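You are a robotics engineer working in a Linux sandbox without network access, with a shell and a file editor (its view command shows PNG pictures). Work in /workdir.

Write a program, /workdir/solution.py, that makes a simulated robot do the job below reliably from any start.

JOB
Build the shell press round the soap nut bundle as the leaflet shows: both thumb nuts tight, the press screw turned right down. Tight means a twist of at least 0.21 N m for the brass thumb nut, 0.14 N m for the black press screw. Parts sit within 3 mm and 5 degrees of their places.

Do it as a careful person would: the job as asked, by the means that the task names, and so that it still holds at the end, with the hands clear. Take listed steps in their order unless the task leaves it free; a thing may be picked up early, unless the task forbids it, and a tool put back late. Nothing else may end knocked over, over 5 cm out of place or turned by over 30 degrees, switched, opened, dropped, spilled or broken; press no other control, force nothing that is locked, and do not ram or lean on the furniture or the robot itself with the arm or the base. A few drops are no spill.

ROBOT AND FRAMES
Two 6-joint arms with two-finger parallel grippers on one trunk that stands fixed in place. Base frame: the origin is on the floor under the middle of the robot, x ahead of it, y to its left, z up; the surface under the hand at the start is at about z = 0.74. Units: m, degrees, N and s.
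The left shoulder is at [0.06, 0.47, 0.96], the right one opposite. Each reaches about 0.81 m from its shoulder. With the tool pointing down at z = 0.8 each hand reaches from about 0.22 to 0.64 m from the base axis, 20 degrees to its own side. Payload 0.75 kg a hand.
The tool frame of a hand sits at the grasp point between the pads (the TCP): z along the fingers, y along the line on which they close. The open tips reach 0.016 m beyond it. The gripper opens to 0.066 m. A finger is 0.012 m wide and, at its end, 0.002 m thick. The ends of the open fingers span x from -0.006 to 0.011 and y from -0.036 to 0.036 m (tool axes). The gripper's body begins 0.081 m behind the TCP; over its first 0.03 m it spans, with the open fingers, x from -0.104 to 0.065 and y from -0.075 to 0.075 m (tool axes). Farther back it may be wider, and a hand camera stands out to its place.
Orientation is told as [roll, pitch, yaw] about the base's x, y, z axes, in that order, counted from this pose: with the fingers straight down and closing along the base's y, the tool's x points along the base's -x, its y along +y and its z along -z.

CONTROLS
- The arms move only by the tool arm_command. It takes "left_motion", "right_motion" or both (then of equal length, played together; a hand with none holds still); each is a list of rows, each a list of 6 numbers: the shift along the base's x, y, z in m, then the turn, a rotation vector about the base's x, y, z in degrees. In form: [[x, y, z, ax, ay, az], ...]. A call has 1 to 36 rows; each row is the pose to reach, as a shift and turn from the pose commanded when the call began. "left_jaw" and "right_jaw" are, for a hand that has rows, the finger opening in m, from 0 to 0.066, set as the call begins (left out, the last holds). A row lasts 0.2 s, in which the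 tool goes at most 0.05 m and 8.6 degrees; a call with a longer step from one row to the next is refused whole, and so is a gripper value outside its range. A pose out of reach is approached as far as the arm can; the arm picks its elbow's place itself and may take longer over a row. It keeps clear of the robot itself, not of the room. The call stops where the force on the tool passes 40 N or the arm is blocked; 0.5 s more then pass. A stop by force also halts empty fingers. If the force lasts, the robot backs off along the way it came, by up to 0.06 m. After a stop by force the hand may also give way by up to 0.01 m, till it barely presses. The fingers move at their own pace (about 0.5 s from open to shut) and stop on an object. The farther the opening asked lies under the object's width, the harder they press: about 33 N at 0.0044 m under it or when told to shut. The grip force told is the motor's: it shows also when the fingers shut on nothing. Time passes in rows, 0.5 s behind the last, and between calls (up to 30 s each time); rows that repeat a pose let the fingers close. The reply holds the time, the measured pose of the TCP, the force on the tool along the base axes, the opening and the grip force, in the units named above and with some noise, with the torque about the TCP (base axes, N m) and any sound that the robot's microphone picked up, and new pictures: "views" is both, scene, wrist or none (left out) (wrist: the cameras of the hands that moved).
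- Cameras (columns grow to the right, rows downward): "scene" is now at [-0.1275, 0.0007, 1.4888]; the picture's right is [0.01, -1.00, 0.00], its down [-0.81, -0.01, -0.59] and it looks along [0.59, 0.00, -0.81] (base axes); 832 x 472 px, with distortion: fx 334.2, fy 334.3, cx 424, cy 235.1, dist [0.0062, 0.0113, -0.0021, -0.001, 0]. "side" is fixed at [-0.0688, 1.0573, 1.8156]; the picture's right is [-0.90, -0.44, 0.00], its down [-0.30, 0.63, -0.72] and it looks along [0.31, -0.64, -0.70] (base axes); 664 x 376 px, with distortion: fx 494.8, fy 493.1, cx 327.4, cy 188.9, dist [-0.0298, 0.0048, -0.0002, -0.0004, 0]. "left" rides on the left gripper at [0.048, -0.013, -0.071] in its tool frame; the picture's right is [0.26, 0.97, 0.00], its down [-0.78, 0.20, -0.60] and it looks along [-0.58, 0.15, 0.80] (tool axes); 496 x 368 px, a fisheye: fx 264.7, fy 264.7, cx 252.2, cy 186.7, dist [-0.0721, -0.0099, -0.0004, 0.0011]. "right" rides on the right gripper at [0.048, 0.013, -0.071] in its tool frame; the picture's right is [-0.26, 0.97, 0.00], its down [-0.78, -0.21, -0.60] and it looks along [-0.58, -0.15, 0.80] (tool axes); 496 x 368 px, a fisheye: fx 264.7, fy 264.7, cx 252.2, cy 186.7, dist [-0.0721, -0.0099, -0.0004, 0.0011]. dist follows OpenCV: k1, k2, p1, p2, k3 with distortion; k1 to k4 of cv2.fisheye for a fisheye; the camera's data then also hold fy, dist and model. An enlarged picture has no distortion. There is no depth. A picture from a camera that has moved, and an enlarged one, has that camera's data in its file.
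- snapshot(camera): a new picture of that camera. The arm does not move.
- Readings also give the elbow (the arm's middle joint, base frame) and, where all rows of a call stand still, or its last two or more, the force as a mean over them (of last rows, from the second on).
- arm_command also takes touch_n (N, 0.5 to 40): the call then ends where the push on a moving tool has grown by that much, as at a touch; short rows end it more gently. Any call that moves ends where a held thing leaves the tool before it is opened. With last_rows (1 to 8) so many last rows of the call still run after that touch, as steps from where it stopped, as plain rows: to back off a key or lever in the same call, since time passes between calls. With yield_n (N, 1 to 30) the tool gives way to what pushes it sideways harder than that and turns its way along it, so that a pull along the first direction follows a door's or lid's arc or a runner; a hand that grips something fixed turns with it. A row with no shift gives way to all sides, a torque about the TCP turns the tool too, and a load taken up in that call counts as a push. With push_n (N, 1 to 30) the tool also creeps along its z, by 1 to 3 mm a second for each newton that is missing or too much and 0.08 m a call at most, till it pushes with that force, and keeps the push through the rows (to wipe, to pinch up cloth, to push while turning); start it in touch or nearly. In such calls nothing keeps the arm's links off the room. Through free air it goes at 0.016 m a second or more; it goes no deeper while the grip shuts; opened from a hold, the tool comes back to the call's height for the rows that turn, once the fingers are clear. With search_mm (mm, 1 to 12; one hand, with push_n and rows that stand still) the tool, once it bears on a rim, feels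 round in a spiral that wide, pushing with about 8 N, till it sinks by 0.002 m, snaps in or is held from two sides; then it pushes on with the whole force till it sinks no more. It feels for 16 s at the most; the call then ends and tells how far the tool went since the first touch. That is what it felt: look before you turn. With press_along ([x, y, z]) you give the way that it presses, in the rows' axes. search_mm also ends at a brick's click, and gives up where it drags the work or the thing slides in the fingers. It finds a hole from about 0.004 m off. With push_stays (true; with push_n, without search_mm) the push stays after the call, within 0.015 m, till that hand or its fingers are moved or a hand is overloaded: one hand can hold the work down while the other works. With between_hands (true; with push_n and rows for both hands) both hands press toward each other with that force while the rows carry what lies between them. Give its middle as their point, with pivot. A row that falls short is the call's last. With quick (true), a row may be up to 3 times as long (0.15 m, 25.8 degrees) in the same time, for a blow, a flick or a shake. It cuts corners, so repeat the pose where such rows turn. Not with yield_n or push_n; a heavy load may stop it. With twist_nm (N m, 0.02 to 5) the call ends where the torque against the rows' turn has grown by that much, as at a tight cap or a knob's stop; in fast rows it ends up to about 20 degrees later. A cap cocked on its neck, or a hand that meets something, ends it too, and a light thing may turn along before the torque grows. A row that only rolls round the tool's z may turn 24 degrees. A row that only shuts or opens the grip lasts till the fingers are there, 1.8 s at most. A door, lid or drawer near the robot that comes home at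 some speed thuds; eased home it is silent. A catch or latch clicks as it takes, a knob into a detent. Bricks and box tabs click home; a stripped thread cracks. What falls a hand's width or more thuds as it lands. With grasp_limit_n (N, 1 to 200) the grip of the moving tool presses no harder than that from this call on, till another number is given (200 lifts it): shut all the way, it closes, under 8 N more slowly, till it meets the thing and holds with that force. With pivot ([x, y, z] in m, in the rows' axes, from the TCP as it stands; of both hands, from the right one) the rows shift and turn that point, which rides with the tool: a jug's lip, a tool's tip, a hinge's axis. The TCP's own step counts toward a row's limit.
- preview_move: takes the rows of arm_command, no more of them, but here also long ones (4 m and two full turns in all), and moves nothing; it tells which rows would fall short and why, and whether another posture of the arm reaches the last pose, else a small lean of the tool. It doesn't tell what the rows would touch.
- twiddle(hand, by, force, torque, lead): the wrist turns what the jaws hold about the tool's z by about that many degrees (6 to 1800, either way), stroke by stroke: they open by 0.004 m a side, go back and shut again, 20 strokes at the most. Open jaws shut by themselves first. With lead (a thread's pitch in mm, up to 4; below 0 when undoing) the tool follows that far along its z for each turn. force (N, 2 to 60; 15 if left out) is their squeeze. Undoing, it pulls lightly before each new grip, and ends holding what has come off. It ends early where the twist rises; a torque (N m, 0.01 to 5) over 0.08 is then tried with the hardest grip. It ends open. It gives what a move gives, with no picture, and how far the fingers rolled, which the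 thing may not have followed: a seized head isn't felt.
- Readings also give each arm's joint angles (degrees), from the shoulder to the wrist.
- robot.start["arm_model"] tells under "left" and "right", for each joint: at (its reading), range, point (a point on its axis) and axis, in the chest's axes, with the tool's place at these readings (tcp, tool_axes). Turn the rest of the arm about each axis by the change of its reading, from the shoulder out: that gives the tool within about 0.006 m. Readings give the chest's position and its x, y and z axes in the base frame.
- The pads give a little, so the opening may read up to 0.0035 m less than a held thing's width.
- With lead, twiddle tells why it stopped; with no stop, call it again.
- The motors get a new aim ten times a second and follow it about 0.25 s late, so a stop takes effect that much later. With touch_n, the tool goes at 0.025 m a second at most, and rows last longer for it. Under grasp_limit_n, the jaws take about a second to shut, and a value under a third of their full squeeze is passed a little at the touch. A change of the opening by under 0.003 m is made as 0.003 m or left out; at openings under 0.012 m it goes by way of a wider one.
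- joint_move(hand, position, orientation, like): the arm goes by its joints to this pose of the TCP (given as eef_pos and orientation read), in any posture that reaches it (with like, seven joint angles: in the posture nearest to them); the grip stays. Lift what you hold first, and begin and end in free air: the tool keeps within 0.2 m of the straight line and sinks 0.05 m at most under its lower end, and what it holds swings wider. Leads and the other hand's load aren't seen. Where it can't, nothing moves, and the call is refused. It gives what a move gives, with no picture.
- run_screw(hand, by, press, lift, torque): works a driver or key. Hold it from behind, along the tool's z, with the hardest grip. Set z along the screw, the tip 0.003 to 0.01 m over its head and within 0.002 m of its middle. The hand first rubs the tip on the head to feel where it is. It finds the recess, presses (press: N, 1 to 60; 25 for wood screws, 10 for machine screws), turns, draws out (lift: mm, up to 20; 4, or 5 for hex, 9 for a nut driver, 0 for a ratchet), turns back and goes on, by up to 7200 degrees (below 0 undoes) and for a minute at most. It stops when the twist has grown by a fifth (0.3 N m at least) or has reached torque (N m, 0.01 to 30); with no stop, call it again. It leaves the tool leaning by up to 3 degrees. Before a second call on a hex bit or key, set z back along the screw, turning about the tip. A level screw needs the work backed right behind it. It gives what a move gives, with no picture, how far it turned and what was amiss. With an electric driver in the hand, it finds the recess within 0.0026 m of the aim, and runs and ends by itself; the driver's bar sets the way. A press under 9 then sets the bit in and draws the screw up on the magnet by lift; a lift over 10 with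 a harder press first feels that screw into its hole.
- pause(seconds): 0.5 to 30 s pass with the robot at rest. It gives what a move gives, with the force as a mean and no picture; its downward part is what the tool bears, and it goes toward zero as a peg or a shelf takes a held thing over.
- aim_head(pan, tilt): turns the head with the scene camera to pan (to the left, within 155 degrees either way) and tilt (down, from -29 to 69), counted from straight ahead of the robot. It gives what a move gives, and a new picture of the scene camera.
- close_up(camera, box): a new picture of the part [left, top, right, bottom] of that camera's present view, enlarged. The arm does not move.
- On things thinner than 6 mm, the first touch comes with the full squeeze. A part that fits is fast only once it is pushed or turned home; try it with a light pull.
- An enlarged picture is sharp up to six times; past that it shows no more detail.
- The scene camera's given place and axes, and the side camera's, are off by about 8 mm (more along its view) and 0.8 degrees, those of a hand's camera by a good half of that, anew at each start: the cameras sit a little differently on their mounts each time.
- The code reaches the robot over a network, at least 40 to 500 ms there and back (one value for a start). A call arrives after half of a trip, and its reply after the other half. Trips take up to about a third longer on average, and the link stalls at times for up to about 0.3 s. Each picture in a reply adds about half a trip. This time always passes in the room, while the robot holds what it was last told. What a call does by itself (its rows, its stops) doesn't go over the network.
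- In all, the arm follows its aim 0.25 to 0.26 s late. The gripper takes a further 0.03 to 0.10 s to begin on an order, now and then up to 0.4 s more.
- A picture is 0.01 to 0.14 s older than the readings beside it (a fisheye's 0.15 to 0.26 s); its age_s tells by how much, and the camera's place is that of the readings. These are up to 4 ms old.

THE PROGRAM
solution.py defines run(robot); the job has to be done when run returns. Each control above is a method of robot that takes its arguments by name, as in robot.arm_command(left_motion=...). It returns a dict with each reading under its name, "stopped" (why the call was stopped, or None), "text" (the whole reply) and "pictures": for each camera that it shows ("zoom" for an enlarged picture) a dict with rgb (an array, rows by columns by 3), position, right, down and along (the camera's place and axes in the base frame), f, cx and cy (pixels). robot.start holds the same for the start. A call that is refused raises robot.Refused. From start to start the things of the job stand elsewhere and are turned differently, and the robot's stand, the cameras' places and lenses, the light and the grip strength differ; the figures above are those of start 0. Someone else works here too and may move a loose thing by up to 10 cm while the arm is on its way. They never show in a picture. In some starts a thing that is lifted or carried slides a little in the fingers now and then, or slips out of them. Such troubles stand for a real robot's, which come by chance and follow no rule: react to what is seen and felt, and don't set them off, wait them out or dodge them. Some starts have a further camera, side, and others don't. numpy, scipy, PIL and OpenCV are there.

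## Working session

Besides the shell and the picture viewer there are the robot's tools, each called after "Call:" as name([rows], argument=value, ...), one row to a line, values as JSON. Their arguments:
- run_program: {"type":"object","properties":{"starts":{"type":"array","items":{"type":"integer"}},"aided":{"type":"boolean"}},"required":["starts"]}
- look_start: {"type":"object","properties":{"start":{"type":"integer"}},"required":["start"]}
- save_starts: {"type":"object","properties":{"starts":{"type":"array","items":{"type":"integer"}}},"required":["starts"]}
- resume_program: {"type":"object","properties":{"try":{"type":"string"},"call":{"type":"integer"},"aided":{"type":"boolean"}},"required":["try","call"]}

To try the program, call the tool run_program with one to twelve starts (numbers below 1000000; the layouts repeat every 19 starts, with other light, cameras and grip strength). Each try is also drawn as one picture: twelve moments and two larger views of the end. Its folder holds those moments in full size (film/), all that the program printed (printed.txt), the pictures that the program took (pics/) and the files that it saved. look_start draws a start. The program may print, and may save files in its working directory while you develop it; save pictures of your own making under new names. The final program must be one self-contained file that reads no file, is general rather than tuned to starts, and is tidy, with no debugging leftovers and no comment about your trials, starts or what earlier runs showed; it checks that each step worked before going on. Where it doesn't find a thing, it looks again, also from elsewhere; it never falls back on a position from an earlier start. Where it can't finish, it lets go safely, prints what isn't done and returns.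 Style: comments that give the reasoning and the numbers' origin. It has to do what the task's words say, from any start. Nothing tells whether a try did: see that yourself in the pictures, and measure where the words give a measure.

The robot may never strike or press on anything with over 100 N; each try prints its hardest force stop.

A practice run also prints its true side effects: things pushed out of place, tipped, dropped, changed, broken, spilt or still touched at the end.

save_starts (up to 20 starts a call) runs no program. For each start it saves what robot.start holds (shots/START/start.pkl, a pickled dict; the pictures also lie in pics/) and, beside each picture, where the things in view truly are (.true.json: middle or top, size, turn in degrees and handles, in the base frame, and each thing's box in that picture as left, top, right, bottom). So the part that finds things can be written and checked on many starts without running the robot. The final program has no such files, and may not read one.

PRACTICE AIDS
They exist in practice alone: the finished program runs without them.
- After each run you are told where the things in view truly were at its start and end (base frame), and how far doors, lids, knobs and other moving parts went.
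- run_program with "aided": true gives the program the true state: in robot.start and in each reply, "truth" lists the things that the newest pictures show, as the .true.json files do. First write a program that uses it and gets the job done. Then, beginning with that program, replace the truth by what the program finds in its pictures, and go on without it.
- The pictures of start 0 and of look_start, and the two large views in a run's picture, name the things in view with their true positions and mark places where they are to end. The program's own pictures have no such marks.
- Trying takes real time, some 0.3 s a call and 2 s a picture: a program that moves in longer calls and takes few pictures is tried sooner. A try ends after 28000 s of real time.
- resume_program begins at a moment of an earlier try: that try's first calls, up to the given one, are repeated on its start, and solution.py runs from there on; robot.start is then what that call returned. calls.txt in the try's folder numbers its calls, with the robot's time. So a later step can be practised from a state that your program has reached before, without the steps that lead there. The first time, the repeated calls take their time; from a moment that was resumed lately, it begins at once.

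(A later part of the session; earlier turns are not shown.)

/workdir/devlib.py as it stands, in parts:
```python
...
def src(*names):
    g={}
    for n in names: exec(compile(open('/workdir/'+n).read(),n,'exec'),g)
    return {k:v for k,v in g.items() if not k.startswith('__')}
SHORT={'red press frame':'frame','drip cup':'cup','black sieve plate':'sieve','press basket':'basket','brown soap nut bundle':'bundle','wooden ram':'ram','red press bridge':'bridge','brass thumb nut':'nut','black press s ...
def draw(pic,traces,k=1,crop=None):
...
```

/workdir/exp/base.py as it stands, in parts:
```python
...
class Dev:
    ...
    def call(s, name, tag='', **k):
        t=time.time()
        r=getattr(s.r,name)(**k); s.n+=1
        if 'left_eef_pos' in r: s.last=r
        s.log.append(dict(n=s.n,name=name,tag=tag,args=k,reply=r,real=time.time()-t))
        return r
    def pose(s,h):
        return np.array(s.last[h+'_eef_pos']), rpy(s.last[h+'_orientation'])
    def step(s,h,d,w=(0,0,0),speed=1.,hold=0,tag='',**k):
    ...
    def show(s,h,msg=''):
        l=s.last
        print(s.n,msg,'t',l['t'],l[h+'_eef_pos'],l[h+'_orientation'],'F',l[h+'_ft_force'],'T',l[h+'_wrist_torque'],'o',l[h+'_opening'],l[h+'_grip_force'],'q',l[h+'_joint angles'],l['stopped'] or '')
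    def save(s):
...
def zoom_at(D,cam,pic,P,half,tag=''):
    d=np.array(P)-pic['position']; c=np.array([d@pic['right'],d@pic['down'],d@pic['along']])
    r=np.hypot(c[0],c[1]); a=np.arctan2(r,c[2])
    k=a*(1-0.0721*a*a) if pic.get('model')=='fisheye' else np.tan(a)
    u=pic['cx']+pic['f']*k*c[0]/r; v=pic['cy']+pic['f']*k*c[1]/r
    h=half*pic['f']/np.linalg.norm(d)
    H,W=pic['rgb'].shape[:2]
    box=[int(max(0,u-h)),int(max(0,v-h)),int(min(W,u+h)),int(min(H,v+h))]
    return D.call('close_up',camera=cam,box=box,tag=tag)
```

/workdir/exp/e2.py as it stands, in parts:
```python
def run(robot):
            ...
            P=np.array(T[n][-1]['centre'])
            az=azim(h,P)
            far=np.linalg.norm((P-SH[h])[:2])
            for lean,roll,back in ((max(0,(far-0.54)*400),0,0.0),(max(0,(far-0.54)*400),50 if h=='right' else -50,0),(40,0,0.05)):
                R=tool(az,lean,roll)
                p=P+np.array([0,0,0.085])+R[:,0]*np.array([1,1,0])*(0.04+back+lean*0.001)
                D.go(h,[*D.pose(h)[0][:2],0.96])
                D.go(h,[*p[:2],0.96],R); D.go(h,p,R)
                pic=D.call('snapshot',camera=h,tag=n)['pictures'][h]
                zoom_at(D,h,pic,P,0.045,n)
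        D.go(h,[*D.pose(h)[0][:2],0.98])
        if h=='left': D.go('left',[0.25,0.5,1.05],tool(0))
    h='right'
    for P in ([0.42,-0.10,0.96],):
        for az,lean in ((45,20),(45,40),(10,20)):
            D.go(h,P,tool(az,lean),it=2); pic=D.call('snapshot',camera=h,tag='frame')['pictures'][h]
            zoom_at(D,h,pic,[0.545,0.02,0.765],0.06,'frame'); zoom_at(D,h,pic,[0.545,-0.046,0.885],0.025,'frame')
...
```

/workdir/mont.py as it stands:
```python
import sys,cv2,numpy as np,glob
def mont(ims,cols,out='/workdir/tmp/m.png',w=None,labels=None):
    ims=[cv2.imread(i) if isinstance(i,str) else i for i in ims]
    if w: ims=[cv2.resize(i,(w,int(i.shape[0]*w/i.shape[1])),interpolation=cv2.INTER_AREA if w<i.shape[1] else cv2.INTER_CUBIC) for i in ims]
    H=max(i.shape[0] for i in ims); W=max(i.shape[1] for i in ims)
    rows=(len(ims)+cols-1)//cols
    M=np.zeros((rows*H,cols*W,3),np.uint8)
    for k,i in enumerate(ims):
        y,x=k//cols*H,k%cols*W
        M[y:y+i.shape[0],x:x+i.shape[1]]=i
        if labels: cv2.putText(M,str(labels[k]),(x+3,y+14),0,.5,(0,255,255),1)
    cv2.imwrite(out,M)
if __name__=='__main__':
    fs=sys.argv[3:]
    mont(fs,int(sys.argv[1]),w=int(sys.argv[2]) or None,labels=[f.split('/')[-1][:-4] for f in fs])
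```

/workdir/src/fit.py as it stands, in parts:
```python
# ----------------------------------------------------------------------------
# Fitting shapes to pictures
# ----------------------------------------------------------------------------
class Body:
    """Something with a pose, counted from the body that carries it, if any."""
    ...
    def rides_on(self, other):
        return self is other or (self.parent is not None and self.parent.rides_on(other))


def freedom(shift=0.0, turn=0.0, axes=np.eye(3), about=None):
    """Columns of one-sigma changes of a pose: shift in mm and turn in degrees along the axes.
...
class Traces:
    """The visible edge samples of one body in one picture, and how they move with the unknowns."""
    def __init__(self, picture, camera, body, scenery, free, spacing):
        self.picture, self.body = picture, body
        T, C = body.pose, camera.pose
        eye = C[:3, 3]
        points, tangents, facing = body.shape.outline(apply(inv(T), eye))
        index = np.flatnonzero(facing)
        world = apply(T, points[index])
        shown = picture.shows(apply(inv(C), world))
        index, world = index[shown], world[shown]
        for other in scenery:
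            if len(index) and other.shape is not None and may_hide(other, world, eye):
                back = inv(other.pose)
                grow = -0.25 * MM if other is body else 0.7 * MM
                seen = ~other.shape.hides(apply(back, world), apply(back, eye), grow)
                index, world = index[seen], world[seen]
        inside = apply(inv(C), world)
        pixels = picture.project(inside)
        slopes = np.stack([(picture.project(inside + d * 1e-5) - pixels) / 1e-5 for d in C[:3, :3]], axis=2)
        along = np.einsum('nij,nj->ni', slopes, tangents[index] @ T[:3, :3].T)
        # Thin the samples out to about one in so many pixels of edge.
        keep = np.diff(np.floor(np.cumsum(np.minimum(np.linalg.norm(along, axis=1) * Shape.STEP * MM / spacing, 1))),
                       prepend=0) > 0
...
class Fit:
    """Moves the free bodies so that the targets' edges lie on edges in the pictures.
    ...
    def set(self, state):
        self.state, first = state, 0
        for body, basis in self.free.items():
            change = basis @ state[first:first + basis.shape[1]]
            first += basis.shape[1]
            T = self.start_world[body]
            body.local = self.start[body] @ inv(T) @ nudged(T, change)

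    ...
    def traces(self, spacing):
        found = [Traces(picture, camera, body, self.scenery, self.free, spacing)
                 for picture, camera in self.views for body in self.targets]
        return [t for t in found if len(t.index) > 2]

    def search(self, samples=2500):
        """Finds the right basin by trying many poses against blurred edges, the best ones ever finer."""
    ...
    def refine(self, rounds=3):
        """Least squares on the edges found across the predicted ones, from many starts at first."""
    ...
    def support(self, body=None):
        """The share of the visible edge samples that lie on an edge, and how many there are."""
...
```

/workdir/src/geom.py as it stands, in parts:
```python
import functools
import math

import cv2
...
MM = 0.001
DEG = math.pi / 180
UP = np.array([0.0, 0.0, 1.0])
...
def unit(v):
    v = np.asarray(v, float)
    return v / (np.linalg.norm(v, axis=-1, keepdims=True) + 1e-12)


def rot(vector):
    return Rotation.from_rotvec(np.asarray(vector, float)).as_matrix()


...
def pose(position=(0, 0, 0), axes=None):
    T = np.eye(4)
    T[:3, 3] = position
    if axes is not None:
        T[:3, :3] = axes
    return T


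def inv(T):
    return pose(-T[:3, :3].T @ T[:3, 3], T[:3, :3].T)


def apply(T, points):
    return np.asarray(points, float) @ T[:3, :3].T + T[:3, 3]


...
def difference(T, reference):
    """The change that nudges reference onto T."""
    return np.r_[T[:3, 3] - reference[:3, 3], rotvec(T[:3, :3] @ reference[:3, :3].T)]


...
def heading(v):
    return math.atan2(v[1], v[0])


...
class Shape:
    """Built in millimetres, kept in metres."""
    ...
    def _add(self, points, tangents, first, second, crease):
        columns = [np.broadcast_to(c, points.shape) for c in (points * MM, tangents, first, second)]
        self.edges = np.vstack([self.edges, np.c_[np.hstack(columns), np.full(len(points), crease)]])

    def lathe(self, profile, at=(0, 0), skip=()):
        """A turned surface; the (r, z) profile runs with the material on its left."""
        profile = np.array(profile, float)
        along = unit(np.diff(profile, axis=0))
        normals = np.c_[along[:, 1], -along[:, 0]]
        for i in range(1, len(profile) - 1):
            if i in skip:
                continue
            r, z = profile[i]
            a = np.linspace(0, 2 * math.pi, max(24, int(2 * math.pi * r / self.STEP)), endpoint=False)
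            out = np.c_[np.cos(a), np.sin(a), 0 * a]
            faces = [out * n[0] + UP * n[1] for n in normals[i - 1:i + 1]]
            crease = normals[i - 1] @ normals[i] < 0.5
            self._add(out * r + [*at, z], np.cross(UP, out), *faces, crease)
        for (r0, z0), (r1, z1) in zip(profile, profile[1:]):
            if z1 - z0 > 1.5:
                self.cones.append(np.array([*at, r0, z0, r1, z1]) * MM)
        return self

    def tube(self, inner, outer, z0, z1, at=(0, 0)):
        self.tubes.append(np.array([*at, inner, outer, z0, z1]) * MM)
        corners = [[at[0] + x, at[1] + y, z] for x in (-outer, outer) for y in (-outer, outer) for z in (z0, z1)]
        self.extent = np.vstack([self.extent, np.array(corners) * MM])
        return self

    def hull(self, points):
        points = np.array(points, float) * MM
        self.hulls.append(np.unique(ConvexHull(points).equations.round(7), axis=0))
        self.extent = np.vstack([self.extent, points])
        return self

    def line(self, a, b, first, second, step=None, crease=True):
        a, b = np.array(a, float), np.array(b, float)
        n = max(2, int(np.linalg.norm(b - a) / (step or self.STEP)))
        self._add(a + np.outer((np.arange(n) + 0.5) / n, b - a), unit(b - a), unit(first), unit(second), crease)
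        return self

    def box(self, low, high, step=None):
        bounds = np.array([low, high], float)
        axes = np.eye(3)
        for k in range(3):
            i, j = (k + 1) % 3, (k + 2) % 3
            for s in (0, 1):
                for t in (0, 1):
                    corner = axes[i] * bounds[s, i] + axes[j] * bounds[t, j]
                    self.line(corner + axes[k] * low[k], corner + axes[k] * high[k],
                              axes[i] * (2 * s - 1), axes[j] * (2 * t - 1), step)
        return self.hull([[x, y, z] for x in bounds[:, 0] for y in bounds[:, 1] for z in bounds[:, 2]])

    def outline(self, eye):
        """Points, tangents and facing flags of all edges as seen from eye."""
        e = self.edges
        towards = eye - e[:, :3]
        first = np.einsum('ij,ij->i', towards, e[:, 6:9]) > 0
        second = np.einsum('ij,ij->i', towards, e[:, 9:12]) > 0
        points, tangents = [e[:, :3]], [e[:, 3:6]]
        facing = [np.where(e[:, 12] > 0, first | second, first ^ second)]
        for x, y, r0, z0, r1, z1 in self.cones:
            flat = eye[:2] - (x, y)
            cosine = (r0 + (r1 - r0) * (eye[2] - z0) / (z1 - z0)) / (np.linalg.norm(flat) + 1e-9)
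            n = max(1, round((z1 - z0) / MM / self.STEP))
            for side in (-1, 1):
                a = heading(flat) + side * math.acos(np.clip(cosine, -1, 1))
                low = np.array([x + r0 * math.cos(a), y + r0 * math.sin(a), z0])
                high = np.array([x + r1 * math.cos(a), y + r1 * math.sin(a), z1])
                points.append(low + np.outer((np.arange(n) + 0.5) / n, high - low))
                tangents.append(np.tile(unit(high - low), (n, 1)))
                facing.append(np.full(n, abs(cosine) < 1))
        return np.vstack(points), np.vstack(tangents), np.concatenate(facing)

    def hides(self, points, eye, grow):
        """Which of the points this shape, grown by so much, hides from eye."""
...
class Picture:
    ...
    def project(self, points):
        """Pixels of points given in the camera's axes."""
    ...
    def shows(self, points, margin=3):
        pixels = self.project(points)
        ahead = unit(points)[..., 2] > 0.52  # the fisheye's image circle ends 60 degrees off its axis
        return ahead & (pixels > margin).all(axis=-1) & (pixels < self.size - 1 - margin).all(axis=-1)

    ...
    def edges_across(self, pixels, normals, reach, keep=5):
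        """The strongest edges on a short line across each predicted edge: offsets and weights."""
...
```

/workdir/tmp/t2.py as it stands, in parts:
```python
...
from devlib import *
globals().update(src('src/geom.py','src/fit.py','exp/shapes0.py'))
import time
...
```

View /workdir/tmp/m.png

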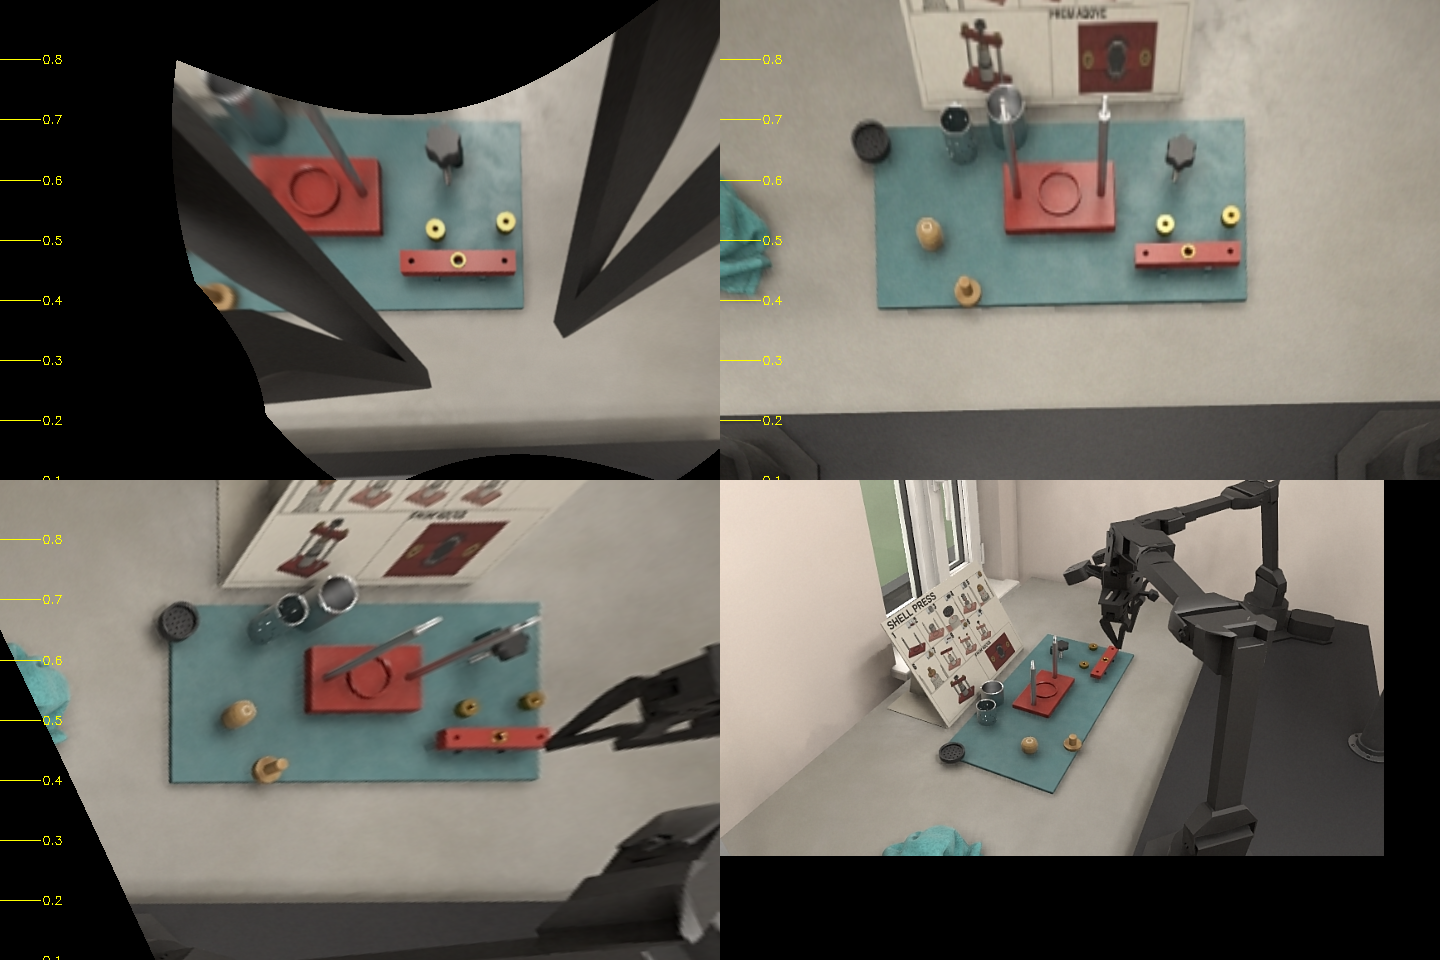

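View /workdir/tmp/m2.png

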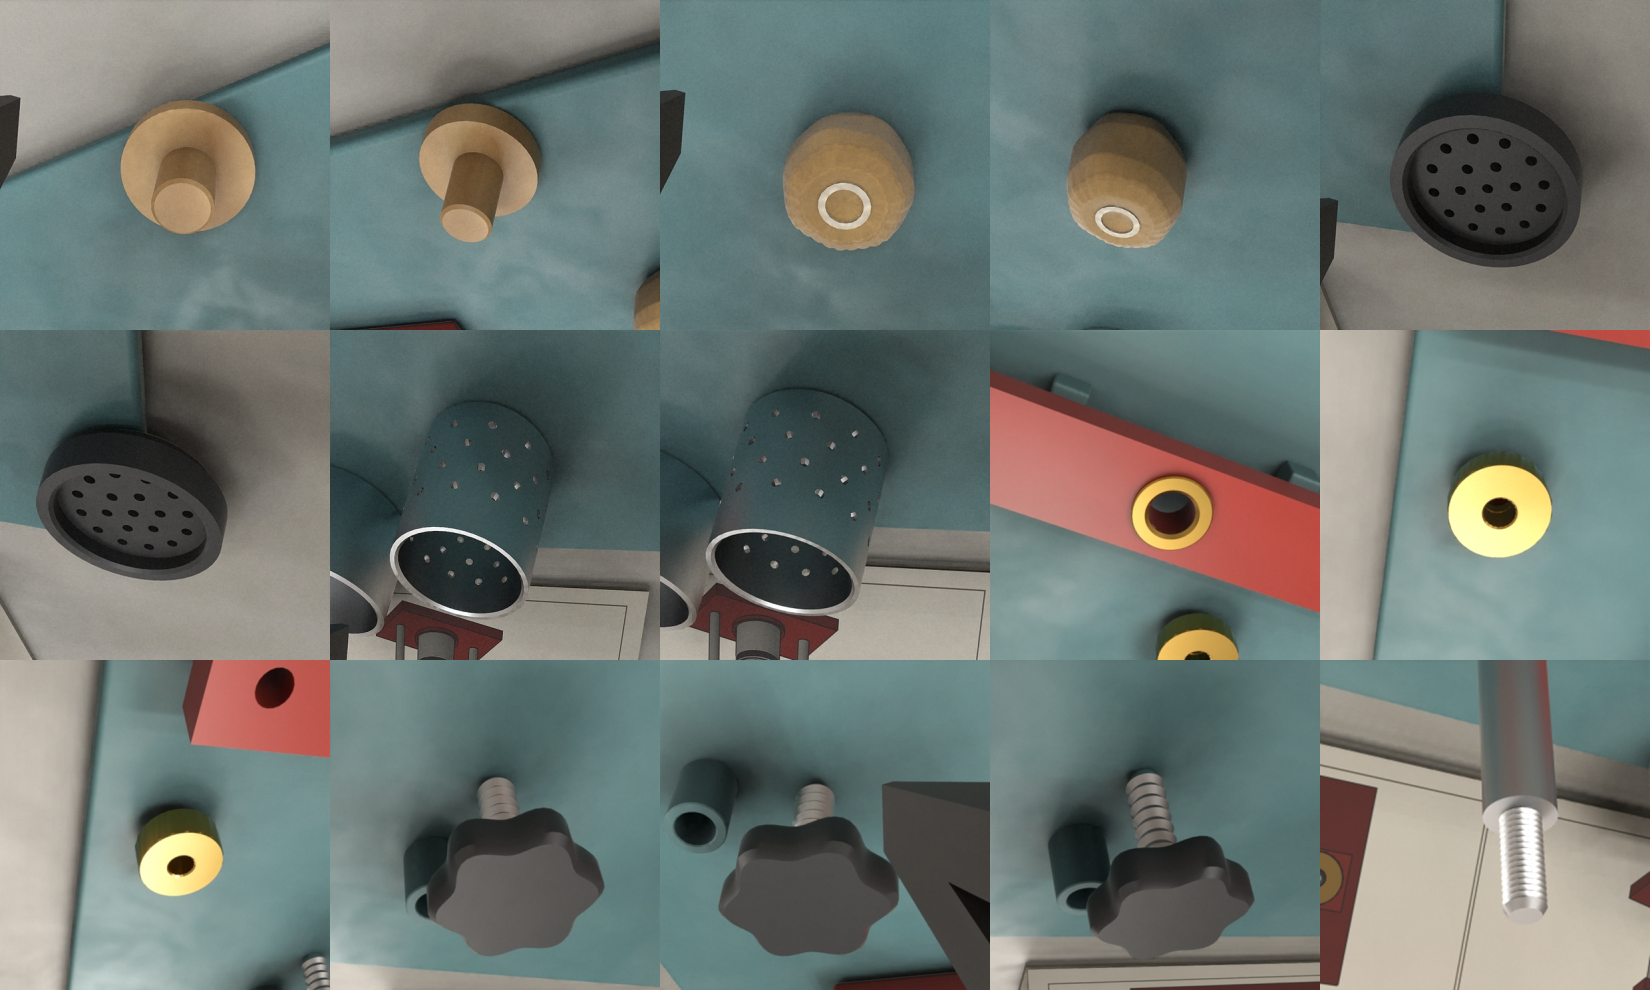

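```bash
cd /workdir
python3 - <<'EOF'
s=open('/workdir/src/geom.py').read()
old=s[s.index("    def box(self"):s.index("    def outline(self")]
new='''    def box(self, low, high, radius=0.0, step=None):
        """A block; rounded edges only show where they are its outline, at one of three facets."""
        bounds = np.array([low, high], float)
        axes = np.eye(3)
        facets = np.linspace(0, math.pi / 2, 4 if radius else 2)
        for k, s, t in itertools.product(range(3), (0, 1), (0, 1)):
            i, j = (k + 1) % 3, (k + 2) % 3
            u, v = axes[i] * (2 * s - 1), axes[j] * (2 * t - 1)
            middle = axes[i] * bounds[s, i] + axes[j] * bounds[t, j] - radius * (u + v)
            normals = [u * math.cos(a) + v * math.sin(a) for a in facets]
            for first, second in zip(normals, normals[1:]):
                at = middle + radius * unit(first + second)
                self.line(at + axes[k] * (low[k] + radius), at + axes[k] * (high[k] - radius),
                          first, second, step, crease=not radius)
        return self.block(bounds[0] + 0.3 * radius, bounds[1] - 0.3 * radius)

    def block(self, low, high):
        return self.hull(list(itertools.product(*zip(low, high))))

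'''
s=s.replace(old,new).replace("import functools\n","import functools\nimport itertools\n")
s=s.replace('''    def lathe(self, profile, at=(0, 0), skip=()):
        """A turned surface; the (r, z) profile runs with the material on its left."""''','''    def lathe(self, profile, at=(0, 0), skip=(), smooth=False):
        """A turned surface; the (r, z) profile runs with the material on its left."""''')
s=s.replace('''            crease = normals[i - 1] @ normals[i] < 0.5
            self._add(out * r + [*at, z], np.cross(UP, out), *faces, crease)''','''            self._add(out * r + [*at, z], np.cross(UP, out), *faces, not smooth)''')
open('/workdir/src/geom.py','w').write(s)
s=open('/workdir/src/fit.py').read()
s=s.replace("        shown = picture.shows(apply(inv(C), world))\n","        shown = picture.shows(apply(inv(C), world))\n")
s=s.replace('''                back = inv(other.pose)
                grow = -0.25 * MM if other is body else 0.7 * MM
                seen = ~other.shape.hides(apply(back, world), apply(back, eye), grow)''','''                # Look from just in front of the edge, so that what it rests on does not hide it.
                back, front = inv(other.pose), world + 2.5 * MM * unit(eye - world)
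                grow = -0.25 * MM if other is body else 0.5 * MM
                seen = ~other.shape.hides(apply(back, front), apply(back, eye), grow)''')
open('/workdir/src/fit.py','w').write(s)
EOF
cat > exp/shapes0.py <<'EOF'
P0=dict(f_l=88,f_w=52,f_h=12,f_rad=2,f_ri=30.5,f_ro=33.5,f_rh=17,f_px=66,f_pr=7,f_ph=130,f_sr=4,f_top=150,f_sc=1,
 c_ro=29.5,c_ri=26.5,c_h=44,
 s_ro=29.5,s_rc=26.5,s_ri=25,s_zc=14.5,s_zf=9,s_zs=5,s_rs=25.5,s_h=16,
 b_ro=24,b_ri=22,b_h=48,
 u_r0=14,u_r1=18,u_z1=5,u_r2=20,u_z2=13,u_r3=19,u_z3=21,u_r4=14,u_z4=27.5,u_r5=7,u_h=30,u_wo=6.5,u_wi=4.5,u_wz=30,
 r_r=21,r_h=7,r_sr=8.5,r_top=30,r_c=1,
 g_l=82,g_w=15,g_h=12,g_px=66,g_hr=4.5,g_bo=10,g_bi=7.5,g_bh=13.5,
 n_r=14,n_h=14,n_z=5,n_rb=8,n_ri=4.3,
 k_r=23,k_lobe=2.3,k_h=50,k_z=38,k_sr=5.8,k_c=1.2,
 d_l=300,d_w=145,d_h=8,d_rad=2,
 t_x=160,t_x2=240,t_y=-85,t_l=15,t_w=4,t_h=18,h_x=200,h_y=80,h_ro=10,h_ri=6.5,h_h=30)
def shapes(p):
    class N: pass
    q=N(); q.__dict__.update(p); S={}
    s=Shape().box((-q.f_l,-q.f_w,0),(q.f_l,q.f_w,q.f_h),q.f_rad)
    s.lathe([(q.f_ro+5,q.f_h),(q.f_ro,q.f_h),(q.f_ro,q.f_rh),(q.f_ri,q.f_rh),(q.f_ri,q.f_h),(0,q.f_h)]).tube(q.f_ri,q.f_ro,q.f_h,q.f_rh)
    for x in (-q.f_px,q.f_px):
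        s.lathe([(q.f_pr+5,q.f_h),(q.f_pr,q.f_h),(q.f_pr,q.f_ph),(q.f_sr,q.f_ph),(q.f_sr,q.f_top-q.f_sc),(q.f_sr-q.f_sc,q.f_top),(0,q.f_top)],at=(x,0),skip=(3,)).tube(0,q.f_pr,q.f_h,q.f_ph,(x,0)).tube(0,q.f_sr,q.f_ph,q.f_top-1,(x,0))
    S['frame']=s
    S['cup']=Shape().lathe([(0,0),(q.c_ro,0),(q.c_ro,q.c_h),(q.c_ri,q.c_h),(q.c_ri,3)]).tube(q.c_ri,q.c_ro,0,q.c_h).tube(0,q.c_ro,0,3)
    S['sieve']=Shape().lathe([(0,0),(q.s_rs,0),(q.s_rs,q.s_zs),(q.s_ro,q.s_zs),(q.s_ro,q.s_h),(q.s_rc,q.s_h),(q.s_ri,q.s_zc),(q.s_ri,q.s_zf),(0,q.s_zf)],skip=(2,)).tube(q.s_rc,q.s_ro,q.s_zs,q.s_h).tube(q.s_ri,q.s_ro,q.s_zs,q.s_zc).tube(0,q.s_rs,0,q.s_zf)
    S['basket']=Shape().lathe([(q.b_ri,5),(q.b_ri,0),(q.b_ro,0),(q.b_ro,q.b_h),(q.b_ri,q.b_h),(q.b_ri,5)],skip=(1,)).tube(q.b_ri,q.b_ro,0,q.b_h)
    pr=[(0,0),(q.u_r0,0),(q.u_r1,q.u_z1),(q.u_r2,q.u_z2),(q.u_r3,q.u_z3),(q.u_r4,q.u_z4),(q.u_r5,q.u_h),(0,q.u_h)]
    S['bundle']=Shape().lathe(pr,smooth=True).lathe([(9,q.u_wz),(q.u_wo,q.u_wz),(q.u_wi,q.u_wz),(0,q.u_wz)]).hull([[r*math.cos(a),r*math.sin(a),z] for r,z in pr for a in np.arange(12)*math.pi/6])
    S['ram']=Shape().lathe([(0,0),(q.r_r,0),(q.r_r,q.r_h),(q.r_sr,q.r_h),(q.r_sr,q.r_top-q.r_c),(q.r_sr-q.r_c,q.r_top),(0,q.r_top)]).tube(0,q.r_r,0,q.r_h).tube(0,q.r_sr,0,q.r_top-1)
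    s=Shape().box((-q.g_l,-q.g_w,0),(q.g_l,q.g_w,q.g_h))
    for x in (-q.g_px,q.g_px): s.lathe([(q.g_hr+3,q.g_h),(q.g_hr,q.g_h),(q.g_hr,0)],at=(x,0))
    s.lathe([(q.g_bo,q.g_h),(q.g_bo,q.g_bh),(q.g_bi,q.g_bh),(q.g_bi,0)])
    S['bridge']=s
    S['nut']=Shape().lathe([(0,0),(q.n_rb,0),(q.n_rb,q.n_z),(q.n_r,q.n_z),(q.n_r,q.n_h),(q.n_ri,q.n_h),(q.n_ri,0)],skip=(2,)).tube(0,q.n_r,q.n_z,q.n_h).tube(0,q.n_rb,0,q.n_z)
    s=Shape().lathe([(0,0),(q.k_sr,0),(q.k_sr,q.k_z)]).tube(0,q.k_sr,0,q.k_z)
    a=np.arange(72)*math.pi/36
    out=np.c_[np.cos(a),np.sin(a),0*a]; r=q.k_r-q.k_lobe+q.k_lobe*np.cos(6*a)
    tan=unit(np.cross(UP,out)*r[:,None]-out*(6*q.k_lobe*np.sin(6*a))[:,None]); nor=np.cross(tan,UP)
    s._add(out*r[:,None]+UP*q.k_z,tan,nor,-UP,True)
    s._add(out*r[:,None]+UP*(q.k_h-q.k_c),tan,nor,unit(nor+UP),False)
    s._add(out*(r[:,None]-q.k_c)+UP*q.k_h,tan,unit(nor+UP),UP,True)
    s.tube(0,q.k_r-2*q.k_lobe,q.k_z,q.k_h-1)
    for o in out[::12]: s.tube(0,6,q.k_z,q.k_h-1,o[:2]*(q.k_r-6))
    S['screw']=s
    s=Shape().box((-q.d_l,-q.d_w,0),(q.d_l,q.d_w,q.d_h),q.d_rad,step=4)
    for x in (q.t_x,q.t_x2): s.box((x-q.t_w,q.t_y-q.t_l,q.d_h),(x+q.t_w,q.t_y+q.t_l,q.t_h))
    s.lathe([(q.h_ro+3,q.d_h),(q.h_ro,q.d_h),(q.h_ro,q.h_h),(q.h_ri,q.h_h),(q.h_ri,9)],at=(q.h_x,q.h_y)).tube(q.h_ri,q.h_ro,q.d_h,q.h_h,(q.h_x,q.h_y))
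    S['board']=s
    return S
def rough_finger(side):
    return Shape().hull([[x,side*y,z] for x,y,z in [(-8,-1,18),(10,-1,18),(-8,4,18),(10,4,18),(-26,-1,-60),(28,-1,-60),(-26,32,-45),(28,32,-45),(-26,32,-80),(28,32,-80),(-26,-1,-80),(28,-1,-80)]])
EOF
cat > exp/ba.py <<'EOF'
def bundle(views,B,free,P,keys,make,iters=6,reach=4,occl=None,sig=1.0,verbose=True,center=None):
    """views: (pic,cam,extra occluders); free: body->basis; dims keys with prior sig mm round P."""
    P=dict(P); base=dict(center or P)
    nb=sum(b.shape[1] for b in free.values()); n=nb+len(keys)
    F=Fit([],B,free,B); 
    for it in range(iters):
        S=make(P)
        for b in B: b.shape=S[b.name]
        dS=[make({**P,k:P[k]+1e-4}) for k in keys]
        H=np.eye(n); g=-np.r_[F.state,[(P[k]-base[k])/sig for k in keys]]; res=[]
        for pic,cam,extra in views:
            sub={b:v for b,v in free.items() if b in B or cam.rides_on(b)}
            cols=[];o=0
            for b,v in free.items():
                if b in sub: cols+=list(range(o,o+v.shape[1]))
                o+=v.shape[1]
            cols=np.array(cols+list(range(nb,n)),int)
            for b in (B if occl is None else [x for x in B if occl(x,cam)]):
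                t=Traces(pic,cam,b,(B if occl is None else [x for x in B if occl(x,cam)])+extra,sub,3)
                if len(t.index)<3: continue
                eye=apply(inv(b.pose),cam.position); Jd=np.zeros((len(t.index),len(keys)))
                p0=b.shape.outline(eye)[0]
                for j,k in enumerate(keys):
                    p1=dS[j][b.name].outline(eye)[0]
                    if p1.shape!=p0.shape or np.abs(p1-p0).max()==0: continue
                    u=pic.project(apply(inv(cam.pose)@b.pose,p1[t.index]))
                    Jd[:,j]=((u-t.pixels)*t.normals).sum(1)/1e-4*sig
                J=np.c_[t.across,Jd]
                s=np.hypot(0.6,(0.12+reach*0.15*max(0,1-it/(iters-2)))*MM*t.scale)
                o,w=pic.edges_across(t.pixels,t.normals,int(min(20,3*s.max()+2)))
                sh=w*np.exp(-.5*(o/s[:,None])**2); tot=sh.sum(1)+.08
                W=(1-.08/tot)/(6*s**2); pull=(sh*o).sum(1)/tot/(6*s**2)
                H[np.ix_(cols,cols)]+=(J.T*W)@J; g[cols]+=pull@J
                res.append(1-.08/tot)
        d=np.linalg.solve(H,g)*1.3
        F.set(F.state+d[:nb])
        for j,k in enumerate(keys): P[k]+=d[nb+j]*sig
    C=np.sqrt(np.diag(np.linalg.inv(H)))[nb:]*sig
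    S=make(P)
    for b in B: b.shape=S[b.name]
    if verbose: print('inl',np.concatenate(res).mean().round(3),' '.join(f'{k}={P[k]:.2f}'+('?' if c>.15 else '') for k,c in zip(keys,C)))
    return P
EOF
cat > tmp/t3.py <<'EOF'
import sys; sys.path.insert(0,'/workdir')
from devlib import *
globals().update(src('src/geom.py','src/fit.py','exp/shapes0.py','exp/ba.py'))
S=shapes(P0)
L=pickle.load(open('/workdir/runs/004_start9/log.pkl','rb'))
B=[]
for t in json.load(open('/workdir/shots/9/pics/000_scene.true.json'))['things']:
    n=SHORT.get(t['name'])
    if not n: continue
    c=np.array(t['centre']); c[2]-=t['size'][2]/2
    B.append(Body(n,S[n],pose(c,rot([0,0,t['yaw']*DEG]))))
pics=[Picture(l['reply']['pictures']['zoom']) for l in L['log'] if l['tag']=='map']
cam=Body('cam',place=pics[0].told)
views=[(p,cam) for p in pics]
F=Fit(views,B,{cam:freedom(8,.8)},B).search().refine()
scr=[b for b in B if b.name=='screw']
print(Fit(views,scr,{scr[0]:freedom((.5,.5,0),(0,0,20))},B).search().refine().support(),heading(scr[0].pose[:,0])/DEG)
V=[(p,cam,[]) for p in pics]
free={cam:freedom(3,.3)}
R0=np.diag([-1.,1,-1]); hands=[]
for l in L['log'][:133]:
    r=l['reply']
    if l['name']=='snapshot':
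        h=l['args']['camera']
        p=Picture(r['pictures'][h])
        Tr=pose(last[h+'_eef_pos'],Rotation.from_euler('xyz',last[h+'_orientation'],degrees=True).as_matrix()@R0)
        hand=Body('hand',place=Tr); c=Body('c',place=inv(Tr)@p.told,parent=hand)
        fg=[Body('f',rough_finger(s),pose([0,s*.033,0]),hand) for s in(-1,1)]
        F=Fit([(p,c)],B,{hand:freedom(6,3)},B+fg).search().refine()
        V.append((p,c,fg)); free[hand]=freedom(2,.5); hands.append((hand,Tr,h,last[h+'_joint angles']))
    elif l['name']=='close_up' and l['tag']!='map': V.append((Picture(r['pictures']['zoom']),c,fg))
    elif 'left_eef_pos' in r: last=r
for b in B: free[b]=freedom((.4,.4,0),(0,0,.4 if b.name in('frame','board','bridge') else 3*(b.name=='screw')))
fixed={'f_top','c_h','s_h','b_h','u_h','r_top','n_h','k_h','d_h','f_rad','d_rad'}
P=bundle(V,B,free,P0,[k for k in P0 if k not in fixed],shapes,iters=9,reach=5)
for hand,Tr,h,q in hands:
    d=difference(hand.pose,Tr)/np.repeat([MM,DEG],3); print(h,q,Tr[:3,:3].T@d[:3],Tr[:3,:3].T@d[3:])
pickle.dump((P,[(b.name,b.pose) for b in B],[(v[1].pose) for v in V]),open('/workdir/tmp/ba9.pkl','wb'))
ims=[]
Z=[v for v in V[4:] if v[0].model is None]
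for i in (2,5,8,11,12,17,19,20,21,22):
    p,c,fg=Z[i]; ims.append(draw(p,Fit([(p,c)],B,{},B+fg).traces(5))[40:456,60:436])
mont(ims,5)
EOF
time python3 tmp/t3.py
```

```text
(0.7010231263502841, 269) 51.27952885348854
inl 0.697 f_l=87.62 f_w=51.83 f_h=15.22 f_ri=30.58 f_ro=34.10 f_rh=16.38 f_px=65.94 f_pr=6.93 f_ph=129.08 f_sr=2.89 f_sc=-0.07 c_ro=29.40 c_ri=26.35 s_ro=29.41 s_rc=25.18 s_ri=24.65 s_zc=14.46 s_zf=9.82 s_zs=5.88 s_rs=24.47 b_ro=23.96 b_ri=22.32 u_r0=14.55? u_r1=18.43 u_z1=5.00? u_r2=19.60 u_z2=12.57? u_r3=19.06 u_z3=22.36? u_r4=14.10? u_z4=28.16? u_r5=7.01? u_wo=7.46 u_wi=5.29 u_wz=29.81 r_r=20.90 r_h=7.93 r_sr=8.93 r_c=0.97 g_l=81.93 g_w=15.13 g_h=11.83 g_px=66.03 g_hr=4.13 g_bo=10.74 g_bi=6.21 g_bh=13.08 n_r=13.64 n_z=5.00? n_rb=8.85? n_ri=4.00 k_r=22.77 k_lobe=1.89 k_z=38.17? k_sr=5.60 k_c=0.82 d_l=299.74 d_w=144.86 t_x=161.26? t_x2=239.44? t_y=-85.18? t_l=14.91? t_w=3.22? t_h=18.81? h_x=199.45? h_y=80.76? h_ro=9.71 h_ri=5.87 h_h=29.26?
left [41.2, 21.8, 0.0, 101.2, 0.1, 56.7, -0.2] [ 1.04 -2.36 -2.46] [ 2.66 -0.09 -2.91]
left [36.8, 23.8, 0.0, 97.7, 0.5, 58.1, -54.6] [-0.21 -3.37 -7.57] [ 2.48 -2.66 -2.55]
left [41.5, -6.8, 0.0, 144.5, -14.5, 1.5, 14.4] [-0.63  4.44  1.34] [-1.39  0.68 -4.1 ]
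left [29.7, 27.6, 0.0, 91.4, -0.1, 60.8, 0.2] [-0.09 -1.71 -6.82] [ 3.11  0.11 -2.53]
left [25.7, 30.0, 0.0, 87.1, 0.3, 62.7, -54.3] [ 0.48 -2.17 -5.96] [ 2.49 -2.69 -2.31]
left [30.3, 0.4, 0.0, 137.6, -24.2, 1.3, 24.4] [-0.17  6.36  1.84] [-1.47  0.35 -4.17]
left [14.6, 31.0, 0.0, 90.1, -0.5, 35.0, 0.5] [-4.66  2.91 -6.75] [ 1.6   0.62 -3.55]
left [8.4, 34.6, 0.0, 83.9, 4.9, 37.6, -59.6] [-0.49  1.76 -8.18] [ 1.   -1.47 -3.55]
left [15.0, 20.1, 0.0, 116.1, -9.0, 2.8, 8.6] [-4.44  7.73 -4.55] [-1.36  0.1  -4.13]
left [27.2, 31.2, 0.0, 94.0, -0.7, 12.5, 0.7] [-4.02  9.03 -3.47] [ 0.14  0.49 -3.98]
left [19.4, 35.3, 0.0, 86.5, 18.4, 17.2, -73.9] [ 6.21  3.4  -1.23] [ 0.56 -0.66 -3.95]
left [27.6, 24.3, 0.0, 104.4, -0.1, 10.4, -0.4] [ 0.07  9.14 -0.59] [-0.34 -0.02 -4.03]
right [36.9, 25.5, 0.0, 94.3, 0.1, 59.8, -0.1] [-7.66 -4.71  8.38] [0.63 1.32 1.33]
right [32.8, 27.9, 0.0, 90.2, 0.6, 61.7, -54.3] [-5.79 -4.33  4.91] [-1.28  1.24  1.34]
right [37.5, -1.2, 0.0, 139.2, -30.2, 1.5, 30.0] [-6.23 -5.3  15.29] [0.44 1.06 1.01]
right [26.1, 29.2, 0.0, 90.0, 0.0, 60.6, 0.3] [-8.65 -4.63  6.65] [0.16 1.02 1.25]
right [21.9, 31.7, 0.0, 85.8, 0.4, 62.2, -54.4] [-7.14 -3.42  5.33] [-1.26  1.6   1.25]
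right [26.4, 1.3, 0.0, 136.2, -19.9, 1.5, 19.8] [-6.98 -3.57 14.3 ] [0.13 1.54 1.08]
right [30.5, 29.5, 0.0, 89.6, 0.1, 36.4, 0.1] [-8.71 -4.37  9.77] [-0.39  1.37  1.18]
right [24.3, 33.1, 0.0, 83.3, 4.2, 38.8, -58.8] [-8.73 -3.48  9.49] [-1.63  1.04  1.18]
right [30.5, 18.0, 0.0, 115.1, -1.9, 5.8, 1.8] [-9.86 -1.7  12.82] [-0.28  2.26  0.71]
right [45.8, 19.9, 0.0, 84.3, -0.4, 56.0, 1.2] [-9.41 -7.5   9.39] [-0.34  1.94  1.33]
right [46.1, 11.3, 0.0, 104.6, -1.9, 23.8, 2.6] [-6.66 -4.98 13.59] [-0.17  1.61  1.2 ]
right [50.9, 22.4, 0.0, 80.3, -14.5, 62.9, 45.7] [-9.09 -7.07 11.44] [1.03 0.16 1.17]
right [43.9, 15.6, 0.0, 92.9, 8.1, 90.5, 22.5] [-10.19  -4.8    8.37] [1.11 1.11 1.95]
real	1m8.929s
user	1m57.076s
sys	0m1.490s
```

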